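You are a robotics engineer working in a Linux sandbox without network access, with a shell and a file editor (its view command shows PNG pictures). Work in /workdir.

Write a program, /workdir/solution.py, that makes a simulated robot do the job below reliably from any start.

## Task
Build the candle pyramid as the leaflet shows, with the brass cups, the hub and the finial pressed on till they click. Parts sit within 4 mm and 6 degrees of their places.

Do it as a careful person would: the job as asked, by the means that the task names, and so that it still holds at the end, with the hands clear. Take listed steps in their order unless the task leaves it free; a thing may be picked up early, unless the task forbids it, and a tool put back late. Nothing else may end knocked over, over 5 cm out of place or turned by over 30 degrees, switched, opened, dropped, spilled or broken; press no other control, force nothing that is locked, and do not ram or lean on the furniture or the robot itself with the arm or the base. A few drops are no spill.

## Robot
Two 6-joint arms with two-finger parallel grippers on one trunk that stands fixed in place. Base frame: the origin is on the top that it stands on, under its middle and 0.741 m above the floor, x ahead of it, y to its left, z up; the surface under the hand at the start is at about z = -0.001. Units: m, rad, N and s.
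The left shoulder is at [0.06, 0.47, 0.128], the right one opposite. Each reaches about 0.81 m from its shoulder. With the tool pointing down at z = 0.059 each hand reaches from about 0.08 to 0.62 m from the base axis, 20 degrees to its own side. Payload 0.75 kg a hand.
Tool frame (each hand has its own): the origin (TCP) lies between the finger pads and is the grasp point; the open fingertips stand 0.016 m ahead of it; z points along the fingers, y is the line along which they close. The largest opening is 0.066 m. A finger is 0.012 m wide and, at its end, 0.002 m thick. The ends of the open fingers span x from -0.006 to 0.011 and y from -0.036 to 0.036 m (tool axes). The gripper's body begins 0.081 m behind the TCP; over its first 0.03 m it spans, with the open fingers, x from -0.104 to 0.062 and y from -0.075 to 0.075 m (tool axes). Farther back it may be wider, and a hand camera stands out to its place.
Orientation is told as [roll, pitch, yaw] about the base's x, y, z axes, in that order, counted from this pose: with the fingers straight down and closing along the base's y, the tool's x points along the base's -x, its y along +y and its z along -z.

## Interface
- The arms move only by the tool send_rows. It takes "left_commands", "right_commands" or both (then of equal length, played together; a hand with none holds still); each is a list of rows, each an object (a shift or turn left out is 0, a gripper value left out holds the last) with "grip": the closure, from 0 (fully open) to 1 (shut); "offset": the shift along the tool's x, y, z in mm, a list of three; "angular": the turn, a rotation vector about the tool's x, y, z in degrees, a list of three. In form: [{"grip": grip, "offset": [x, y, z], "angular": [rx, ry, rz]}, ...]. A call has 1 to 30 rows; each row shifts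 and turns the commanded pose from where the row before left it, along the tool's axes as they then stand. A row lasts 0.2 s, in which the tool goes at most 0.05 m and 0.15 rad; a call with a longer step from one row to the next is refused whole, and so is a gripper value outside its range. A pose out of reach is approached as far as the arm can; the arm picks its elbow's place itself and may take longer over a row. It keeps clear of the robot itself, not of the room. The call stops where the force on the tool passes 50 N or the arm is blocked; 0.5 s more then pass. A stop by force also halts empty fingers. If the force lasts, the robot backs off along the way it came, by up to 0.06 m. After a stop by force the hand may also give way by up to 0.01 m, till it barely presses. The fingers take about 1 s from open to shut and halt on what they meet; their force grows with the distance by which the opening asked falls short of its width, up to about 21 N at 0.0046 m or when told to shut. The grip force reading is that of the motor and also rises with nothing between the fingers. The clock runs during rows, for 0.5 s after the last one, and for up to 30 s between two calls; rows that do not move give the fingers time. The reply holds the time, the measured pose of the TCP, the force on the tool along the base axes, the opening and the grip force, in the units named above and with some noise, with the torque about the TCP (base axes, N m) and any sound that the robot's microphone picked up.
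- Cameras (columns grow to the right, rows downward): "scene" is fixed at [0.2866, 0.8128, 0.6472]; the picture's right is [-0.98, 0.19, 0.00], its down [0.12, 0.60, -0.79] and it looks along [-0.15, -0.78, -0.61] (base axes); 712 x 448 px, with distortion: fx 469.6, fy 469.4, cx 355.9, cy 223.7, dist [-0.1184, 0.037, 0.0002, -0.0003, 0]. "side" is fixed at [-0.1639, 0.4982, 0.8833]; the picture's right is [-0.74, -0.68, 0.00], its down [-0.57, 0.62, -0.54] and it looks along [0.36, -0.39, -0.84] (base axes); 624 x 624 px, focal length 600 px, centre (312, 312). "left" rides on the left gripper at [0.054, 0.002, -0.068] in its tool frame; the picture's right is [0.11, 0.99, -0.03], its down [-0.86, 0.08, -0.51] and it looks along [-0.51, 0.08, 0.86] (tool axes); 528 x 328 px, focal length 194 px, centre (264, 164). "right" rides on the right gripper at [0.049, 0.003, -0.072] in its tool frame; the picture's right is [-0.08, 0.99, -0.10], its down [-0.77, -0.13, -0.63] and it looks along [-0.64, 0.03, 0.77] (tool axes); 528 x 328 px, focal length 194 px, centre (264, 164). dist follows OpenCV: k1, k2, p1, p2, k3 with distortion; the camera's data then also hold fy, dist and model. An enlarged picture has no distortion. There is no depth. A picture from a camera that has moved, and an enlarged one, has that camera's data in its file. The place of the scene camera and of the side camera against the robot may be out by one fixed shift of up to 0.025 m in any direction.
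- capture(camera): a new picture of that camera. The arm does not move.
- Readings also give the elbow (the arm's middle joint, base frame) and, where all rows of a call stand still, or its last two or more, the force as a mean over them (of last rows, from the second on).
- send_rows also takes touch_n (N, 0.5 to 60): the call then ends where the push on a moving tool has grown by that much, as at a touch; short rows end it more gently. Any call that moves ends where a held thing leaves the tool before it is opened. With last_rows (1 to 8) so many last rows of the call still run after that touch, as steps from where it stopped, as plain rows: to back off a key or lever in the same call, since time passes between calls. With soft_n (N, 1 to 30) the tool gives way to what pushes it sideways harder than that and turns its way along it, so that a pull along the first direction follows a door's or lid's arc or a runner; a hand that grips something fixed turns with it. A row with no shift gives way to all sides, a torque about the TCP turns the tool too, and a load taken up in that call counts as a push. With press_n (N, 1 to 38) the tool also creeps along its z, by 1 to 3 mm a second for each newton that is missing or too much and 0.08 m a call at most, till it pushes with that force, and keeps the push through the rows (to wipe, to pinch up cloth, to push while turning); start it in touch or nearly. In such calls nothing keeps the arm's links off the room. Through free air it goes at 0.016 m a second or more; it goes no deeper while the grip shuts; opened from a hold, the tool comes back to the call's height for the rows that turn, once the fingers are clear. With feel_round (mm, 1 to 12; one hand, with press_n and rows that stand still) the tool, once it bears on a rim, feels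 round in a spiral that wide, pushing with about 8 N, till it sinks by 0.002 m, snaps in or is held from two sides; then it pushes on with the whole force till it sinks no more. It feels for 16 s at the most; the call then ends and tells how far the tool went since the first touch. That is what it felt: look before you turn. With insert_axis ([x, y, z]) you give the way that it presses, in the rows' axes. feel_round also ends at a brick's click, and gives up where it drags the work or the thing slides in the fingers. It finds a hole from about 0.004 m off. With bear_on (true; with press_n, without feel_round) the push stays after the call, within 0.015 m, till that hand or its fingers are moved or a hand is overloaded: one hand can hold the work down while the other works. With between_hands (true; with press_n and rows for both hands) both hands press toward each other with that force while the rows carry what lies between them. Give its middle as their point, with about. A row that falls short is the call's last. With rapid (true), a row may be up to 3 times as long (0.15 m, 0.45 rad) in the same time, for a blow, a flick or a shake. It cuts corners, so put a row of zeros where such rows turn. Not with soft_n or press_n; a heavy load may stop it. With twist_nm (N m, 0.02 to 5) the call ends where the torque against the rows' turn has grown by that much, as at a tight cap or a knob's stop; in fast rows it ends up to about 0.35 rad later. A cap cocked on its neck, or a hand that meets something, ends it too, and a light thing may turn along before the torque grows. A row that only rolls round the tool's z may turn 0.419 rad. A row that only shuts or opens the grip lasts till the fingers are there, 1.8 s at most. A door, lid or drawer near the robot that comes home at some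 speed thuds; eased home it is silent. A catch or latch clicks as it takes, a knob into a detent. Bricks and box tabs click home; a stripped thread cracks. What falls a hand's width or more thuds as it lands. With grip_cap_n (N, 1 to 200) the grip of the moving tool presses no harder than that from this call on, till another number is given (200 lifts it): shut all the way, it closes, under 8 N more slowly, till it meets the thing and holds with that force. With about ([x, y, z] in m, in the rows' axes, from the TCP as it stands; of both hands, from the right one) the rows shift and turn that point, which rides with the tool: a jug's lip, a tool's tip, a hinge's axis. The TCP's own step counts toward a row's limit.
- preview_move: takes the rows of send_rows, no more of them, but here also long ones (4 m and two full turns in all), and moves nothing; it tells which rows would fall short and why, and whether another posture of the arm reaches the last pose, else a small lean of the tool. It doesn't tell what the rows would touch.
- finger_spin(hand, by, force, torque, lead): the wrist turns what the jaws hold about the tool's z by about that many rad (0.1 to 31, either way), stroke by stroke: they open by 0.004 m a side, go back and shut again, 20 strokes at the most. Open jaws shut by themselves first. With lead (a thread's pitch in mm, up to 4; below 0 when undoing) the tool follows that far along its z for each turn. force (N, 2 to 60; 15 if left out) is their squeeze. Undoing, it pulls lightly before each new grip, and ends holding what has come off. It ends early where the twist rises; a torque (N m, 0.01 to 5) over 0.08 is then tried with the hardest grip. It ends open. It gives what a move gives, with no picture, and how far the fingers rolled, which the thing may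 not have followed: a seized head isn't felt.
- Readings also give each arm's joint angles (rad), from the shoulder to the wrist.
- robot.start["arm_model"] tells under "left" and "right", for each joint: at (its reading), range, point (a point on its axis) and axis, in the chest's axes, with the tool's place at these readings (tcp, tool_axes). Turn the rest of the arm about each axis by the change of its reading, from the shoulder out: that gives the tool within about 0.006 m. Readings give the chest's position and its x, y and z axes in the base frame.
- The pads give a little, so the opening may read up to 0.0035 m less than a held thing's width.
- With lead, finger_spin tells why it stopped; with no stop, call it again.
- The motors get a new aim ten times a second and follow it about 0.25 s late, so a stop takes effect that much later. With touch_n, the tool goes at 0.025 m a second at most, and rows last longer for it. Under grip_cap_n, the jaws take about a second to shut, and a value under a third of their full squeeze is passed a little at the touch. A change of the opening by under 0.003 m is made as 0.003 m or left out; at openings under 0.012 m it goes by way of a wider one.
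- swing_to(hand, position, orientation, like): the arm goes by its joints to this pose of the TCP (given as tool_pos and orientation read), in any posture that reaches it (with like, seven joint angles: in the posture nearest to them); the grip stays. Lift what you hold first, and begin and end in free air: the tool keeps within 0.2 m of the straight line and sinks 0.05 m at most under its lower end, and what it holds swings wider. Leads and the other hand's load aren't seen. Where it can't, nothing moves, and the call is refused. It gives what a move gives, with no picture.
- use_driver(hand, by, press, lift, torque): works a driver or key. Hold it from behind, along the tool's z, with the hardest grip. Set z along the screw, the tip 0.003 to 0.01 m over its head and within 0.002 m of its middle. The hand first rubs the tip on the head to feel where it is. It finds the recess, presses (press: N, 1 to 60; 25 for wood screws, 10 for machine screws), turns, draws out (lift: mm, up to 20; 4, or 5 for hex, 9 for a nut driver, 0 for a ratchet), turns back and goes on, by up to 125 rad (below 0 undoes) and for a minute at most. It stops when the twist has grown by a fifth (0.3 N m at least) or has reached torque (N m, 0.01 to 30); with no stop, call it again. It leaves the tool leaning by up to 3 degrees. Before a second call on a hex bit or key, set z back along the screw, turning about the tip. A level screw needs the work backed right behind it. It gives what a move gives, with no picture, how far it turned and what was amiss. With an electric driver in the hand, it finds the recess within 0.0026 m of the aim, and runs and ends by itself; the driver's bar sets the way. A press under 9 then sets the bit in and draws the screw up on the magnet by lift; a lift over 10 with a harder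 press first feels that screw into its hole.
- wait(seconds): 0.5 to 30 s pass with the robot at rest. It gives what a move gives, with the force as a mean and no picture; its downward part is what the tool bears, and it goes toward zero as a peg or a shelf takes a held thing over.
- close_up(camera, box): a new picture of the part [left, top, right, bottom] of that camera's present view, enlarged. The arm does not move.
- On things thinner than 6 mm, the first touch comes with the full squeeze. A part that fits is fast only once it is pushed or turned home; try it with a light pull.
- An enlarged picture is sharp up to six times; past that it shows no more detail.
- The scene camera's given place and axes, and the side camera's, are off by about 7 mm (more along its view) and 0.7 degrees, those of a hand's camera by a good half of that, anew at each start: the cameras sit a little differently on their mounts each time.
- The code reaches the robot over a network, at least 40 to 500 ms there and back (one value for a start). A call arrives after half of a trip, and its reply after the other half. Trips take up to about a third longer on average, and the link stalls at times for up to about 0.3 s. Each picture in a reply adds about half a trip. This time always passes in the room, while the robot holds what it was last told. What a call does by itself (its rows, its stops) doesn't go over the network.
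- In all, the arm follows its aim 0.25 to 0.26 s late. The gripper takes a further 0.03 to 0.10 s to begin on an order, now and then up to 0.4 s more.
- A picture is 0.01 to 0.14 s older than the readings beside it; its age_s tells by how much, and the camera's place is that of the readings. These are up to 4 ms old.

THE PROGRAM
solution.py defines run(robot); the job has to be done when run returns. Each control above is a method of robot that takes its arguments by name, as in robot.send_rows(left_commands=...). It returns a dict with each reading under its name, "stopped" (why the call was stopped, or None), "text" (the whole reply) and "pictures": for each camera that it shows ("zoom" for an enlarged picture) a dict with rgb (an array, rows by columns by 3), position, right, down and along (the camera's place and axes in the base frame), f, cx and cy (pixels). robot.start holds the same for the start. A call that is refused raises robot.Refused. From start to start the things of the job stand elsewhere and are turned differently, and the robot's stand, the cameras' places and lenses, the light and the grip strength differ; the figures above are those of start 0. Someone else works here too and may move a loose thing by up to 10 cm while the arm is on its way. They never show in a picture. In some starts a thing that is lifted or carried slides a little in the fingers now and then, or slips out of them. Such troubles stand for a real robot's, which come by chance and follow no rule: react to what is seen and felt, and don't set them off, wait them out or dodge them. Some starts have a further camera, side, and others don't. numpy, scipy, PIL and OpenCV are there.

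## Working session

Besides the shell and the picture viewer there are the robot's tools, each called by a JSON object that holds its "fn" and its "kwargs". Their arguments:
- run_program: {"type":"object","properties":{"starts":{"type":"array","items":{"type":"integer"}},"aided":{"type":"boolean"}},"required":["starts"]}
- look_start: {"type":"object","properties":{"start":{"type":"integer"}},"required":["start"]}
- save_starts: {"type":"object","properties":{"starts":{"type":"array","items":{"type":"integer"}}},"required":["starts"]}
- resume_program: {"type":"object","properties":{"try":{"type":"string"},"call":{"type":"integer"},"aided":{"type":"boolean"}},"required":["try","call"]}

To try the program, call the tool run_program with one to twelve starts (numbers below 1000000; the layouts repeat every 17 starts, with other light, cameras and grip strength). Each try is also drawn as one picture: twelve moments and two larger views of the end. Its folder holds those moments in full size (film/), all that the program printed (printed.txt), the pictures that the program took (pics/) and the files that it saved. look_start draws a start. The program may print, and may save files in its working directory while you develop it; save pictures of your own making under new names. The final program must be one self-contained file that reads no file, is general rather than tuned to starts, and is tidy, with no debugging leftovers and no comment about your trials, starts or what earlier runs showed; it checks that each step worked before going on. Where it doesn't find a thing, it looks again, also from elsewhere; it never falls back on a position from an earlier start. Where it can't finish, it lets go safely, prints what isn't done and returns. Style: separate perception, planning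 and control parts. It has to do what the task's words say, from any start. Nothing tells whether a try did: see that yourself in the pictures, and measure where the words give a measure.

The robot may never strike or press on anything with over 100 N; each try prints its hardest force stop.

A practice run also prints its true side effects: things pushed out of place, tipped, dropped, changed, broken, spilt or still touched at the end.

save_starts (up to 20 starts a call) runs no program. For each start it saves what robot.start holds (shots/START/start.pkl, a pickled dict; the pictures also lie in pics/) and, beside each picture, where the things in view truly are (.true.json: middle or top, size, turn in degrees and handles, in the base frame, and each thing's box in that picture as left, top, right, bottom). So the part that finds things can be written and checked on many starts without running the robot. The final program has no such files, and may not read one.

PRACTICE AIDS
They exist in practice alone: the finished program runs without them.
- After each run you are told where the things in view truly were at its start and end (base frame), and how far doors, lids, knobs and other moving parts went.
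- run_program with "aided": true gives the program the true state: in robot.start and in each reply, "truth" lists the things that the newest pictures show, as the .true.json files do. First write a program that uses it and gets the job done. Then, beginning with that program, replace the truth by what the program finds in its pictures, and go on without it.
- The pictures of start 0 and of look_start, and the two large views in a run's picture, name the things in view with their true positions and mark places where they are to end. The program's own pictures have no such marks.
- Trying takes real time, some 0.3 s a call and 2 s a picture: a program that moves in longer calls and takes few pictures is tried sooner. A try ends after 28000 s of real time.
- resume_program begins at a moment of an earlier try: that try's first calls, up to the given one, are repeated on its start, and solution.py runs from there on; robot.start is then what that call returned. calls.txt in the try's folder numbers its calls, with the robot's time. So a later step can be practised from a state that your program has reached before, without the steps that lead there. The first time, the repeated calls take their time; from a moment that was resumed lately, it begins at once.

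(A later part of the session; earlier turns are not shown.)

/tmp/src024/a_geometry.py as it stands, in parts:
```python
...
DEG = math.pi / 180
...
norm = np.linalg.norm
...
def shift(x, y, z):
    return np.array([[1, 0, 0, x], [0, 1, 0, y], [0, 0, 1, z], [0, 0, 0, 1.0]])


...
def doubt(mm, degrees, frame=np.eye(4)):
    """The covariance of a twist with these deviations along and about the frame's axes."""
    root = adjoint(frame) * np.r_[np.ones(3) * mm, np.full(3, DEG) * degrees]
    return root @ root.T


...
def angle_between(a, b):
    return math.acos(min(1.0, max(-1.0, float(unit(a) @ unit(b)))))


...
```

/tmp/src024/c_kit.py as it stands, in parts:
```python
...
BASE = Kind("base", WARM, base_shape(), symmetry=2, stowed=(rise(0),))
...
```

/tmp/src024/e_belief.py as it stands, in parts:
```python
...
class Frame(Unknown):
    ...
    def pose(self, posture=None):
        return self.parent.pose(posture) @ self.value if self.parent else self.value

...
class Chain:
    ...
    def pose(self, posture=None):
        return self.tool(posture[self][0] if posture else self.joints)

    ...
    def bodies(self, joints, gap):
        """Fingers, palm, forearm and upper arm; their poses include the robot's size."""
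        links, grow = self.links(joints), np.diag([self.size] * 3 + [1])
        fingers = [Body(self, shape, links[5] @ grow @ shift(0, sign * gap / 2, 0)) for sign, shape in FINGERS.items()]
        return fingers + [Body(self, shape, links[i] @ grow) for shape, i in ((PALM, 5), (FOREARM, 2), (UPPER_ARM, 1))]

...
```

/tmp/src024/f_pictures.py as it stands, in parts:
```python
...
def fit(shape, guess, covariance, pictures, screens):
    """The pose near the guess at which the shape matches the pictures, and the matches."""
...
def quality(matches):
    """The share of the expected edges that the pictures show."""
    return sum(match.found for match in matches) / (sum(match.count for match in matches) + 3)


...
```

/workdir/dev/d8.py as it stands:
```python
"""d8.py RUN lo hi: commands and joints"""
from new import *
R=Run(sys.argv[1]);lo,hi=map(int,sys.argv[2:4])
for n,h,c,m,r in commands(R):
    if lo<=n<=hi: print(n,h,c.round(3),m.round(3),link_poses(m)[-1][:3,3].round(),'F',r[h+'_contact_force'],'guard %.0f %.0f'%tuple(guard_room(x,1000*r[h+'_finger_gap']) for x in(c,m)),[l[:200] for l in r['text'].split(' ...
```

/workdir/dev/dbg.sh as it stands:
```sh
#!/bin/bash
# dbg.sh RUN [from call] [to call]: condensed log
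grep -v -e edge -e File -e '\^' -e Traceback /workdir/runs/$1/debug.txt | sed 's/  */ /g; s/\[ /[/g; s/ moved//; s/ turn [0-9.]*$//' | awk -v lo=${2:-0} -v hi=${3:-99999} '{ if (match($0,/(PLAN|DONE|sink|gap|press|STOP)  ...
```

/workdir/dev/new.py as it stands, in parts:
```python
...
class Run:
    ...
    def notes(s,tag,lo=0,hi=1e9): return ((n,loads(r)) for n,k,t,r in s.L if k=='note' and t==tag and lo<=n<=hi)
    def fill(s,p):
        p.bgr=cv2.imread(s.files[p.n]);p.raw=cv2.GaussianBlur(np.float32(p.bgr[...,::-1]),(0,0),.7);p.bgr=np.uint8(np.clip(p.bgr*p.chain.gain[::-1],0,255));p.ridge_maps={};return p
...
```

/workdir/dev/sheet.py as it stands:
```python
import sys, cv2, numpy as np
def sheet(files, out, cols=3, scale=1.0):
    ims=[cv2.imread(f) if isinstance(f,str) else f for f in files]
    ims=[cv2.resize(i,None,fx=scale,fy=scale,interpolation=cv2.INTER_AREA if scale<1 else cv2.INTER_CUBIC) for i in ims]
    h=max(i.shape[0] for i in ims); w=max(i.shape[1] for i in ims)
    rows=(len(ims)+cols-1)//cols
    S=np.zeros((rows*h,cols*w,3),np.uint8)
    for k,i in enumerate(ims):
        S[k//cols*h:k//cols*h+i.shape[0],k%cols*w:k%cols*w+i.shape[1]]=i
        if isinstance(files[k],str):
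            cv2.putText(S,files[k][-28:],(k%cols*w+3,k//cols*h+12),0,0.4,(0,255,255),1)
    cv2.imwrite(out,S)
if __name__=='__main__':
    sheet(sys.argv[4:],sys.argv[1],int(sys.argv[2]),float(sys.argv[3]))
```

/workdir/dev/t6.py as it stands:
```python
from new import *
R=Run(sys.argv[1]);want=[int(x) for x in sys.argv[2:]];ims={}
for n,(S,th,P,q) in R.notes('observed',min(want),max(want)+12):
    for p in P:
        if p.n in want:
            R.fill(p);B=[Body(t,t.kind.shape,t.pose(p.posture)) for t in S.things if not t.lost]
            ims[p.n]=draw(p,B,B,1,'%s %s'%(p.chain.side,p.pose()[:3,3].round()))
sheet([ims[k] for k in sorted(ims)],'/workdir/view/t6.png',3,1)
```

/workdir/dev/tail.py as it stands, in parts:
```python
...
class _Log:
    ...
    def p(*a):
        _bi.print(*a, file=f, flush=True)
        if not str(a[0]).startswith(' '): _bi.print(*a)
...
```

View /workdir/view/t6.png

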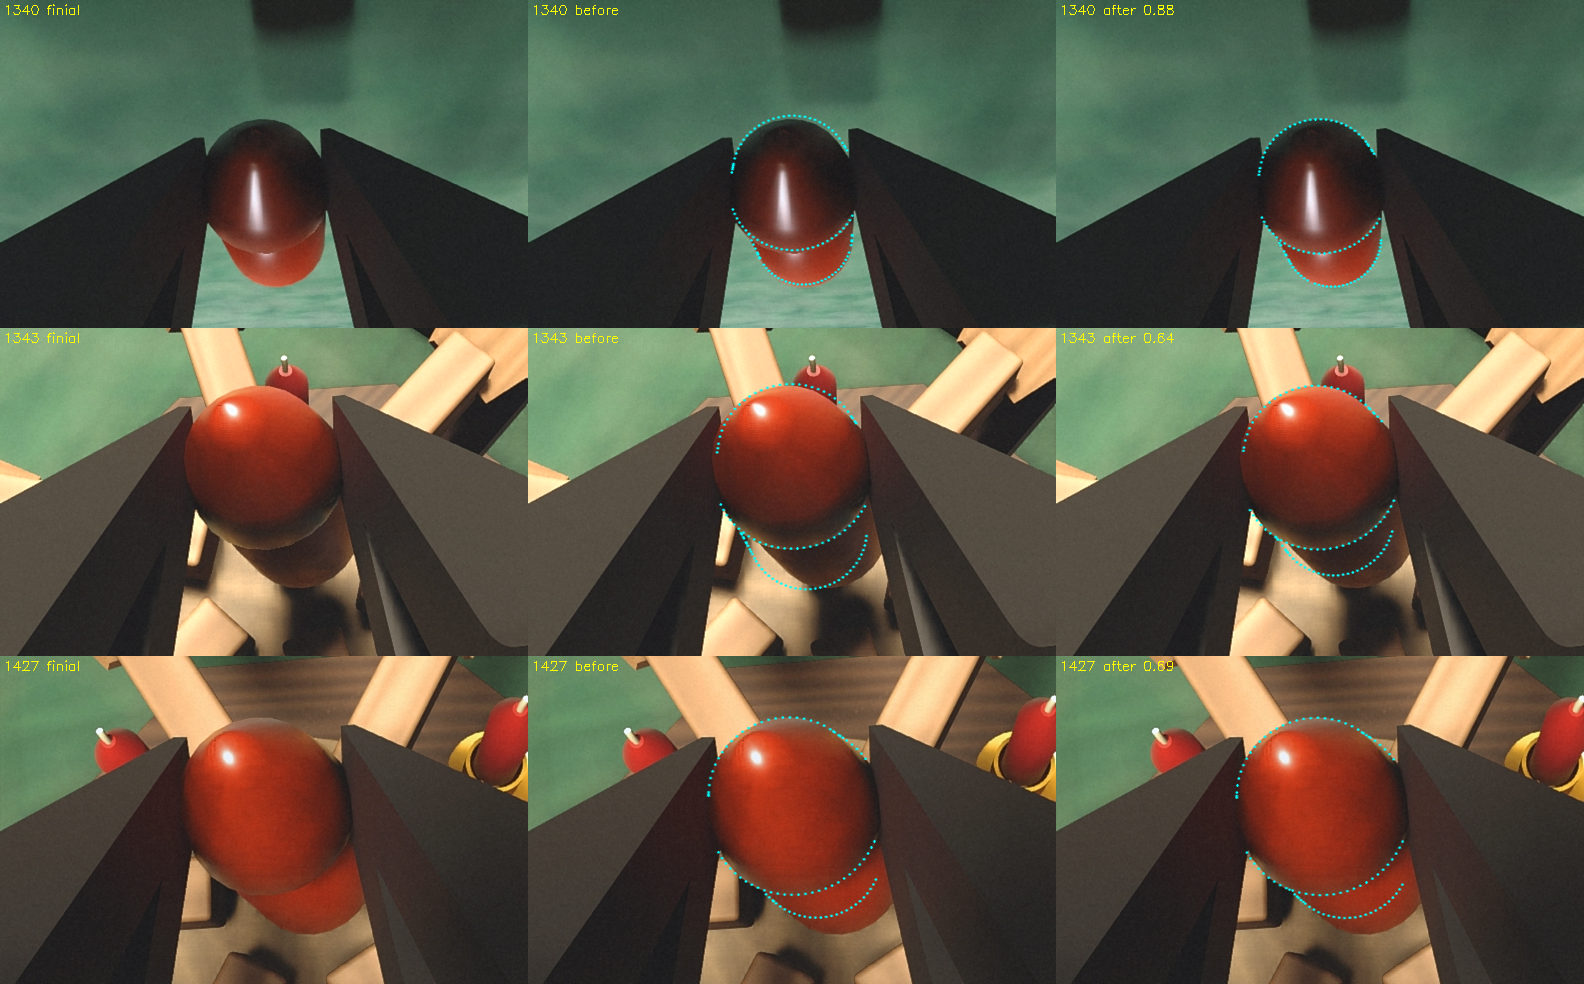

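```bash
cd /workdir/dev && nproc && cat ../src/e_*.py | sed -n 1,200p | grep -n "def \|class " | head -40; sed -n '/^class Thing/,$p' ../src/e_*.py; cat > t13.py <<'E'
from new import *
R=Run(sys.argv[1]);tot=0
for n,(S,th,P,C) in R.notes('observe',150):
    if th.kind is BASE: continue
    P=[R.fill(p) for p in P];sh=th.kind.shape;scr=S.bodies(th);C=C+doubt(.3,.1)
    a,ma=fit(sh,th.pose(),C,P,scr);b,mb=fit(sh,th.pose(),C+doubt(2.5,6,shift(*sh.centre)),P,scr)
    qa,qb=quality(ma),quality(mb);tot+=1
    if qb>qa+.04:
        print(sys.argv[1][-2:],[p.n for p in P],th.kind.name,'held' if th.parent in S.chains else 'seated' if th.seat else 'loose','%.2f %.2f'%(qa,qb),'n %d %d'%(sum(m.count for m in ma),sum(m.count for m in mb)),'d %.1f tilt %.1f'%(norm((a-b)[:3,3]),angle_between(a[:3,2],b[:3,2])/DEG))
print(sys.argv[1],tot)
E
time (ls ../runs | grep 024_ | OMP_NUM_THREADS=1 OPENBLAS_NUM_THREADS=1 xargs -P 4 -n 1 python t13.py > /tmp/t13.txt); grep -v start /tmp/t13.txt | wc -l; grep start /tmp/t13.txt | tr '\n' ' '; grep held /tmp/t13.txt
```

```text
2
12:class Belief:
15:    def __init__(self):
20:    def commit(self):
25:    def enrol(self, unknown, covariance):
34:    def learn(self, sightings):
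62:class Unknown:
63:    def __init__(self, belief, value, covariance):
67:    def update(self):
70:    def loosen(self, covariance):
76:class Frame(Unknown):
79:    def __init__(self, belief, parent, value, covariance):
83:    def update(self):
86:    def pose(self, posture=None):
89:    def jacobian(self, posture):
94:    def jacobian_in(self, picture):
99:    def put(self, parent, pose, covariance):
108:class Thing(Frame):
111:    def __init__(self, belief, kind):
115:    def put(self, parent, pose, covariance):
119:    def centre(self):
122:    def skin(self):
125:    def stir(self, mm, degrees):
129:    def body(self):
133:def level_doubt(kind, pose, mm, degrees):
138:class Chain:
141:    def __init__(self, belief, side, size, start):
150:    def read(self, reply):
155:    def size(self):
158:    def shoulder(self):
161:    def links(self, joints):
165:    def tool(self, joints):
168:    def pose(self, posture=None):
171:    def solve(self, tool):
174:    def screws(self, joints, point):
180:    def jacobian(self, posture):
187:    def bodies(self, joints, gap):
193:    def stand(self):
class Thing(Frame):
    seat, pinch, lost, setbacks, hemmed_in = None, None, False, 0, 0

    def __init__(self, belief, kind):
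        super().__init__(belief, None, np.eye(4), doubt(1, 1))
        self.kind, self.lost = kind, True

    def put(self, parent, pose, covariance):
        super().put(parent, pose, covariance)
        self.lost = False

    def centre(self):
        return apply(self.pose(), self.kind.shape.centre)

    def skin(self):
        return apply(self.pose(), self.kind.shape.skin)

    def stir(self, mm, degrees):
        """Allows that it has moved by about this much along and about the table's axes."""
        self.loosen(level_doubt(self.kind, self.pose(), mm, degrees))

    def body(self):
        return Body(self, self.kind.shape, self.pose())


def level_doubt(kind, pose, mm, degrees):
    """Deviations along and about the table's axes at the thing's centre."""
    return doubt(mm, degrees, inverse(pose) @ shift(*apply(pose, kind.shape.centre)))


class Chain:
    """An arm as it truly stands. A posture gives the joint readings and finger gap of each chain."""

    def __init__(self, belief, side, size, start):
        self.belief, self.side, self.scale = belief, side, size
        self.read(start)
        self.lens, self.gain = start["pictures"][side], np.ones(3, np.float32)
        self.bracket = inverse(read_tool(start, side)) @ read_camera(self.lens, side)
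        self.mount = Frame(belief, None, np.eye(4), doubt((7, 7, 9), 0.6))
        self.offsets = Unknown(belief, np.zeros(6), np.diag(np.square([0.025, 0.025, 0.025, 0.06, 0.05, 0.06])))
        self.camera = Frame(belief, self, self.bracket, doubt(5, 0.5))

    def read(self, reply):
        self.joints = joints_for(read_tool(reply, self.side))
        self.gap = 1000 * reply[f"{self.side}_finger_gap"]

    @property
    def size(self):
        return self.scale.value[0]

    def shoulder(self):
        return shift(*self.size * shoulder_of(self.side)) @ self.mount.value

    def links(self, joints):
        shoulder = self.shoulder()
        return [shoulder @ pose for pose in link_poses(joints + self.offsets.value, self.size)]

    def tool(self, joints):
        return self.links(joints)[-1]

    def pose(self, posture=None):
        return self.tool(posture[self][0] if posture else self.joints)

    def solve(self, tool):
        return joints_for(inverse(self.shoulder()) @ tool, self.size) - self.offsets.value

    def screws(self, joints, point):
        """How each joint shifts this point of the hand and turns the hand."""
        links = np.array(self.links(joints))
        axes = links[range(6), :3, JOINT_AXES]
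        return np.hstack([np.cross(axes, point - links[:, :3, 3]), axes]).T

    def jacobian(self, posture):
        result = np.zeros((6, len(self.belief.drift)))
        result[:, self.mount.slot] = adjoint(self.shoulder())
        result[:, self.offsets.slot] = self.screws(posture[self][0], np.zeros(3))
        result[:3, self.scale.slot] = self.pose(posture)[:3, 3:] / self.size
        return result

    def bodies(self, joints, gap):
        """Fingers, palm, forearm and upper arm; their poses include the robot's size."""
        links, grow = self.links(joints), np.diag([self.size] * 3 + [1])
        fingers = [Body(self, shape, links[5] @ grow @ shift(0, sign * gap / 2, 0)) for sign, shape in FINGERS.items()]
        return fingers + [Body(self, shape, links[i] @ grow) for shape, i in ((PALM, 5), (FOREARM, 2), (UPPER_ARM, 1))]

    def stand(self):
        pose = self.shoulder() @ turn_z(math.pi * (SIDES[self.side] < 0)) @ np.diag([self.size] * 3 + [1])
        return [Body(None, FOOT, pose), Body(None, PLATE, pose)]
55
024_start35 37 024_start37 147 024_start38 155 024_start36 178 024_start39 156 024_start41 148 024_start40 182 024_start42 165 024_start45 159 024_start46 156 024_start47 140 024_start48 147 37 [735] hub held 0.90 0.95 n 118 111 d 1.3 tilt 0.2
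38 [788] hub held 0.89 0.93 n 352 351 d 0.1 tilt 0.1
38 [1115] vane held 0.79 0.84 n 114 133 d 0.5 tilt 0.3
38 [1209] vane held 0.73 0.78 n 165 169 d 0.7 tilt 0.8
36 [210] turntable held 0.25 0.60 n 386 343 d 25.8 tilt 2.7
36 [837] hub held 0.78 0.84 n 394 390 d 0.0 tilt 0.1
36 [1026] vane held 0.65 0.72 n 149 142 d 0.2 tilt 0.6
36 [1343] finial held 0.69 0.90 n 104 110 d 4.1 tilt 8.2
36 [1348] finial held 0.26 0.92 n 139 147 d 2.6 tilt 7.0
36 [1360] finial held 0.74 0.92 n 105 114 d 4.0 tilt 8.0
36 [1370] finial held 0.71 0.90 n 97 115 d 3.9 tilt 7.8
36 [1378] finial held 0.75 0.89 n 103 114 d 3.9 tilt 7.7
36 [1386] finial held 0.76 0.92 n 108 113 d 3.8 tilt 7.5
36 [1395] finial held 0.75 0.91 n 101 113 d 3.6 tilt 7.1
36 [1405] finial held 0.76 0.90 n 103 115 d 3.4 tilt 6.8
36 [1427] finial held 0.71 0.88 n 103 107 d 3.4 tilt 6.9
41 [591] candle held 0.81 0.85 n 102 86 d 1.8 tilt 1.8
41 [864] vane held 0.62 0.69 n 167 138 d 0.6 tilt 1.3
41 [1188] finial held 0.18 0.83 n 166 142 d 4.5 tilt 8.6
40 [1293] vane held 0.79 0.88 n 132 152 d 1.0 tilt 0.7
40 [1328] vane held 0.68 0.73 n 139 130 d 0.4 tilt 0.1
40 [1377] vane held 0.84 0.88 n 157 142 d 0.4 tilt 0.6
40 [1461] vane held 0.86 0.92 n 157 141 d 0.5 tilt 0.9
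40 [1464] vane held 0.84 0.91 n 159 146 d 0.6 tilt 1.1
42 [659] cup held 0.41 0.80 n 228 225 d 1.0 tilt 5.4
46 [529] cup held 0.66 0.75 n 12 13 d 0.0 tilt 0.5
47 [1016] vane held 0.78 0.83 n 175 143 d 1.8 tilt 3.7
48 [819] vane held 0.59 0.67 n 164 139 d 0.9 tilt 2.0
48 [869] vane held 0.64 0.68 n 152 137 d 0.7 tilt 2.0
real	1m39.068s
user	3m9.741s
sys	0m4.184s
```

```bash
cd /workdir && grep -v -e held -e start /tmp/t13.txt; for r in 40; do dev/dbg.sh 024_start$r | grep -B7 -A8 -e "STAMP" | cut -c1-110; done
```

```text
35 [321] pillar seated 0.79 0.83 n 219 210 d 1.9 tilt 1.2
37 [151, 154] turntable loose 0.70 0.76 n 1094 916 d 0.5 tilt 0.1
37 [203, 206] pillar loose 0.68 0.73 n 619 626 d 0.6 tilt 0.1
37 [1163, 1166] hub seated 0.65 0.72 n 174 178 d 0.4 tilt 0.9
38 [352] turntable seated 0.75 0.81 n 141 139 d 2.2 tilt 2.0
38 [694] candle loose 0.92 0.96 n 115 107 d 0.5 tilt 0.3
36 [1001] vane loose 0.63 0.68 n 214 210 d 1.0 tilt 2.3
36 [1255] vane loose 0.67 0.71 n 274 266 d 0.9 tilt 0.8
41 [722] candle loose 0.83 0.87 n 108 106 d 0.4 tilt 0.2
41 [791] turntable seated 0.71 0.75 n 96 97 d 1.0 tilt 0.8
41 [1018] hub seated 0.51 0.61 n 25 25 d 2.4 tilt 3.6
41 [1021] hub seated 0.63 0.67 n 210 215 d 0.9 tilt 1.1
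40 [234] turntable loose 0.78 0.82 n 428 380 d 0.1 tilt 0.1
40 [853] cup seated 0.70 0.75 n 146 144 d 0.9 tilt 0.4
40 [1029] turntable seated 0.63 0.68 n 213 224 d 2.2 tilt 0.5
40 [1033] turntable seated 0.66 0.72 n 170 168 d 0.8 tilt 0.9
40 [1361] vane loose 0.78 0.84 n 186 193 d 1.3 tilt 2.9
42 [374] turntable seated 0.82 0.90 n 173 171 d 9.1 tilt 5.7
42 [966] turntable seated 0.81 0.85 n 77 75 d 4.0 tilt 3.2
45 [601] cup seated 0.85 0.92 n 77 62 d 1.1 tilt 5.3
45 [1146] hub seated 0.63 0.67 n 165 164 d 1.4 tilt 0.1
46 [325] turntable seated 0.67 0.74 n 270 267 d 2.1 tilt 2.1
46 [329] turntable seated 0.70 0.82 n 183 189 d 9.8 tilt 6.3
46 [329] pillar seated 0.78 0.85 n 104 106 d 1.3 tilt 0.9
47 [326] turntable seated 0.77 0.86 n 191 189 d 6.4 tilt 4.0
48 [1051] hub seated 0.46 0.56 n 26 19 d 4.5 tilt 7.7
 see base [462] q=0.72 [-0.2 -0.3 -0.2] tilt 0.1
 see cup [462] q=0.71 [0. -0.3 0. ] tilt 0.1
 spread 0.35
 sink 467 +10 left 1.1 z 13.6 [0.4 -0.2] F 11
 sink 477 +4 left 8.6 z 11.1 [0.4 0.1] F 25
 see cup [485] q=0.88 [0.3 -0.1 4.3] tilt 1.4
 see cup [488, 491] q=0.89 [0.3 -0.1 4. ] tilt 1.4
 STAMP 491
 see cup [497] q=0.93 [-0.3 -0.6 -0.2] tilt 1.4
 sink 500 +8 left 5.6 z 39.1 [-1.3 -1.4] F 5
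 sink 508 +12 left 12.3 z 37.1 [-5. 2.4] F 41
 see cup [525] q=0.94 [-0.6 -0.2 4.3] tilt 5.5
 see cup [528, 531] q=0.87 [-0.4 0. 3.8] tilt 5.7
 STAMP 531
 see cup [535] q=0.93 [-0. -0. 0.1] tilt 5.8
 sink 538 +9 left 5.2 z 39.1 [-1.1 -2.4] F 5
 sink 547 +12 left 11.7 z 37.3 [-5.1 3.5] F 42
 see cup [564] q=0.93 [-0.6 -0.2 4.2] tilt 8.2
 see cup [569, 573] q=0.92 [-0.3 0. 3.7] tilt 8.4
 STAMP 573
 see cup [577] q=0.91 [0.2 -0.1 0.1] tilt 8.5
 sink 580 +8 left 6.1 z 40.7 [-1.7 -2.7] F 8
 SOUND 597 heard snap
 sink 588 +9 left 8.7 z 35.3 [0.3 0.7] F 29
 see cup [602] q=0.92 [-0.1 0.1 -1.9] tilt 0.0
 DONE 602 cup [-0. -0. -1.6 -0.1 -0.2 0. ]
 see cup [607, 610] q=0.88 [0.4 -0.4 -0.7] tilt 0.1
 PLAN 610 cup left (0, 23) lean 19/19 seat [336. -12. 9.]
--
 spread 0.68
 sink 631 +7 left 4.0 z 16.0 [-0.6 1.2] F 9
 see cup [640] q=0.89 [-0.1 0. 0. ] tilt 0.5
 sink 641 +9 left 1.0 z 13.0 [0.5 1. ] F 12
 sink 650 +6 left 5.9 z 7.9 [1.9 1. ] F 26
 see cup [660] q=0.85 [-0.2 -0.6 4.4] tilt 5.2
 see cup [663, 667] q=0.86 [0.1 -0.3 4.3] tilt 5.5
 STAMP 667
 see cup [671] q=0.82 [-0.3 -0. -0. ] tilt 5.6
 sink 674 +8 left 4.8 z 38.0 [-1.5 3.8] F 8
 sink 682 +12 left 12.5 z 36.9 [3.1 2.9] F 41
 see cup [699] q=0.85 [-0.1 0.7 3.5] tilt 3.3
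 see cup [702, 705] q=0.87 [-0. 0.1 3.1] tilt 3.4
 STAMP 705
 see cup [708] q=0.81 [-0.1 0.2 -0.1] tilt 3.4
 sink 711 +9 left 5.3 z 38.0 [-0.5 0.4] F 5
 SOUND 724 heard snap
 sink 720 +4 left 9.7 z 34.8 [1.1 -0.3] F 16
 see cup [729] q=0.76 [0.2 -0.2 -0.4] tilt 1.2
 DONE 729 cup [0.1 0. -0.3 1. 0.1 -0. ]
 see cup [732, 736] q=0.80 [0.6 -0.6 -0.2] tilt 45.0
 PLAN 736 cup left (0, 23) lean 10/40 seat [419. 125. 8.]
--
 spread 0.86
 see turntable [1033] q=0.71 [0. -0. -0.4] tilt 1.0
 see hub [1033] q=0.93 [-0. -0.3 0.3] tilt 0.5
 spread 0.64
 sink 1037 +6 left 0.4 z 162.0 [0.1 0. ] F 1
 sink 1043 +11 left -0.7 z 145.9 [0.7 1.8] F 16
 see hub [1058] q=0.95 [0.8 1.1 2.3] tilt 0.4
 STAMP 1058
 see hub [1062] q=0.92 [0. -0.2 -0.2] tilt 0.5
 sink 1065 +6 left 4.9 z 171.6 [-0.3 0.6] F 6
 SOUND 1078 heard snap
 sink 1071 +7 left 10.3 z 169.8 [-0.1 1.2] F 25
 see hub [1083] q=0.92 [1. 0.5 1. ] tilt 0.5
 DONE 1083 hub [0.1 -0.2 0.9 0.4 0. -0.5]
 see vane [1087, 1090] q=0.89 [-0.3 -0.5 -0.1] tilt 3.5
 PLAN 1090 vane right (14, 20) lean 23/20 seat [368. 41. 158.]
--
 see finial [1545] q=0.91 [0. -0.1 0.2] tilt 1.1
 see hub [1546] q=0.81 [0.7 0.4 0.2] tilt 0.8
 spread 0.58
 spread 0.58
 sink 1548 +9 left -1.2 z 183.6 [-0.1 0.3] F 0
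 sink 1557 +10 left 5.9 z 171.7 [0.5 -0.5] F 12
 see finial [1571] q=0.91 [-0.8 -0.4 0.9] tilt 0.9
 STAMP 1571
 see finial [1576] q=0.78 [0.1 -0.1 0.2] tilt 0.8
 sink 1579 +7 left 5.0 z 212.0 [0.6 -0.7] F 5
 SOUND 1593 heard snap
 sink 1586 +7 left 5.7 z 206.7 [-0.3 1. ] F 17
 see finial [1598] q=0.89 [1.1 -0.4 0.1] tilt 0.3
 DONE 1598 finial [0.1 -0.3 0.1 0.4 0.2 0. ]
calls 1600 cpu 85
 {'swing_to': array([219. , 184.54]), 'send_rows': array([1124. , 2365.04]), 'close_up': array([257. , 144.43]
```

```bash
cd /workdir; awk '/sink 467/,/sink 508/' runs/024_start40/debug.txt | sed 's/  */ /g' | cut -c1-130; grep "PLAN" runs/024_start40/debug.txt | awk '$2>430 && $2<630'; cd dev; python d8.py 024_start40 506 519 | cut -c1-150
```

```text
 sink 467 +10 left 1.1 z 13.6 [ 0.4 -0.2] F 11
 edge 478 4 [ 0.3 -0.1 0. ] -> [ 0.1 -0.3 -10.2] [ 0.7 0.5 -0.3] F [ 0 0 13]
 edge 479 4 [ 0.1 -0.2 -0.9] -> [ 0.5 -0.3 -9.5] [ 0.7 0.4 -0.3] F [-1 0 17]
 edge 480 4 [ 0.3 -0.2 -0.7] -> [ 0.4 0. -8.9] [ 0.7 0.4 -0.3] F [ 1 -1 23]
 edge 481 4 [ 0.3 0. -0.6] -> [ 0.4 0.1 -8.6] [ 0.7 0.4 -0.4] F [ 1 0 25]
 sink 477 +4 left 8.6 z 11.1 [0.4 0.1] F 25
 see cup [485] q=0.88 moved [ 0.3 -0.1 4.3] tilt 1.4 turn 1.4
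 see cup [488, 491] q=0.89 moved [ 0.3 -0.1 4. ] tilt 1.4 turn 1.4
 STAMP 491
 see cup [497] q=0.93 moved [-0.3 -0.6 -0.2] tilt 1.4 turn 0.1
 edge 501 0 [-1.1 -0.1 -2.5] -> [ -0.9 0.1 -19.8] [-0.4 0.6 -0.2] F [1 0 1]
 edge 502 0 [-0.6 0.1 -2.5] -> [ -0. 0.8 -16.4] [-0.4 0.6 0. ] F [1 2 1]
 edge 503 0 [-0. 0.6 -2.5] -> [ -0.1 -0.1 -13.9] [-0.5 0.3 0.1] F [0 0 1]
 edge 504 0 [-0.1 -0.1 -2.5] -> [ 0.9 -0.2 -12.1] [-0.6 0.1 -0.2] F [0 0 2]
 edge 505 0 [ 0.6 -0.1 -2.5] -> [ 0.4 -0.5 -9.9] [-0.6 0.3 -0.2] F [1 0 2]
 edge 506 0 [ 0.3 -0.3 -2.5] -> [-0.3 -0.5 -7.4] [-0.6 0.3 -0.2] F [1 0 1]
 edge 507 0 [-0.2 -0.3 -2.5] -> [-0.5 -0.6 -5.8] [-0.6 0.5 -0.1] F [0 0 2]
 edge 508 0 [-0.4 -0.4 -2.5] -> [-1.3 -1.4 -5.6] [-1. 0.7 0.1] F [4 2 5]
 sink 500 +8 left 5.6 z 39.1 [-1.3 -1.4] F 5
 edge 509 4 [-0.7 -1.3 0. ] -> [ -1.5 -1.9 -13.9] [-1.3 0.8 0.5] F [6 4 9]
 edge 510 4 [-1. -1.3 -0.4] -> [ -1.5 -1. -14. ] [-1.4 1.1 0.5] F [ 6 3 12]
 edge 511 4 [-1.1 -0.7 0.1] -> [ -2.2 2.7 -14. ] [-1.3 1.4 0.7] F [ 5 4 15]
 edge 512 4 [-1.5 1.9 -0. ] -> [ -2.1 3.1 -13.8] [-1.6 0.9 0.6] F [ 3 1 17]
 edge 513 4 [-0.7 2.1 -0.2] -> [ -2.9 3.2 -13.5] [-1.9 0.5 0.8] F [ 2 -1 21]
 edge 514 4 [ 0. 2.2 -0.3] -> [ -3.7 3.2 -12.9] [-2.1 0.1 0.7] F [ 1 -2 23]
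 edge 515 4 [ 0. 2.1 -0.6] -> [ -4.3 2.8 -12.6] [-2.3 -0.4 0.3] F [-1 -6 27]
 edge 516 4 [ 0. 0. -0.3] -> [ -4.6 2.5 -12.4] [-2.4 -0.4 0.4] F [ 0 -3 29]
 edge 517 4 [ 0. 0. -0.2] -> [ -4.6 2.5 -12.3] [-2.5 -0.4 0.5] F [ 2 0 32]
 edge 518 4 [ 0. 0. -0.1] -> [ -4.7 2.5 -12.2] [-2.5 -0.4 0.5] F [ 1 -2 34]
 edge 519 4 [ 0. 0. -0.1] -> [ -5. 2.4 -12.3] [-2.5 -0.4 0.5] F [ 2 2 37]
 edge 520 4 [0. 0. 0.1] -> [ -5. 2.4 -12.3] [-2.5 -0.4 0.4] F [ 2 1 41]
 sink 508 +12 left 12.3 z 37.1 [-5. 2.4] F 41
 PLAN 440 cup left (0, 23) lean 30/30 seat [446.  15.   7.]
 PLAN 453 cup left (0, 23) lean 30/30 seat [446.  16.   7.]
 PLAN 610 cup left (0, 23) lean 19/19 seat [336. -12.   9.]
 PLAN 625 cup left (0, 23) lean 20/20 seat [336. -12.   9.]
506 right [ 0.72  0.86  0.94  0.65  1.1  -1.39] [ 0.72  0.87  0.94  0.64  1.1  -1.39] [389. 484. -86.] F [0.6, 0.0, 0.8] guard 397 398 []
507 right [ 0.72  0.86  0.95  0.65  1.09 -1.39] [ 0.72  0.87  0.95  0.64  1.1  -1.39] [390. 484. -88.] F [-0.1, -0.2, 1.5] guard 397 397 []
508 right [ 0.72  0.86  0.95  0.65  1.09 -1.4 ] [ 0.72  0.87  0.95  0.65  1.09 -1.4 ] [390. 484. -88.] F [3.6, 1.9, 4.7] guard 396 397 []
509 right [ 0.72  0.86  0.97  0.64  1.08 -1.4 ] [ 0.72  0.87  0.96  0.66  1.07 -1.4 ] [391. 484. -88.] F [5.5, 4.5, 8.7] guard 395 396 []
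510 right [ 0.72  0.87  0.99  0.64  1.08 -1.41] [ 0.72  0.86  0.98  0.66  1.07 -1.41] [390. 484. -88.] F [5.5, 3.3, 11.7] guard 393 394 []
511 right [ 0.72  0.87  1.01  0.64  1.08 -1.41] [ 0.71  0.85  1.    0.66  1.06 -1.42] [391. 480. -88.] F [5.3, 4.3, 14.6] guard 391 392 []
512 right [ 0.72  0.88  1.01  0.64  1.08 -1.42] [ 0.71  0.85  1.    0.67  1.06 -1.43] [391. 479. -89.] F [3.1, 0.8, 17.0] guard 390 392 []
513 right [ 0.72  0.9   1.01  0.65  1.09 -1.42] [ 0.71  0.86  0.99  0.68  1.07 -1.43] [392. 479. -89.] F [2.0, -1.1, 20.6] guard 389 392 []
514 right [ 0.72  0.92  1.    0.65  1.1  -1.43] [ 0.7   0.86  0.98  0.68  1.07 -1.43] [393. 479. -90.] F [0.9, -1.9, 22.7] guard 389 394 []
515 right [ 0.72  0.94  0.99  0.66  1.1  -1.43] [ 0.7   0.88  0.96  0.69  1.09 -1.43] [393. 480. -90.] F [-1.4, -5.5, 26.8] guard 388 396 []
516 right [ 0.72  0.95  1.    0.65  1.1  -1.43] [ 0.7   0.88  0.97  0.69  1.09 -1.43] [394. 480. -90.] F [0.1, -2.8, 29.1] guard 386 396 []
517 right [ 0.72  0.95  1.    0.64  1.1  -1.43] [ 0.7   0.88  0.97  0.69  1.09 -1.43] [394. 480. -90.] F [2.4, 0.3, 31.5] guard 384 396 []
518 right [ 0.72  0.96  1.01  0.64  1.1  -1.43] [ 0.7   0.88  0.97  0.69  1.09 -1.43] [394. 480. -90.] F [1.3, -2.4, 34.4] guard 382 396 []
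519 right [ 0.72  0.97  1.01  0.63  1.1  -1.43] [ 0.7   0.88  0.97  0.69  1.09 -1.43] [394. 480. -90.] F [2.0, 1.8, 37.3] guard 380 396 []
```

```bash
cd /workdir/dev && python t6.py 024_start40 485 491 497 525 531 535 573 577 602
```

```text
(no output)
```

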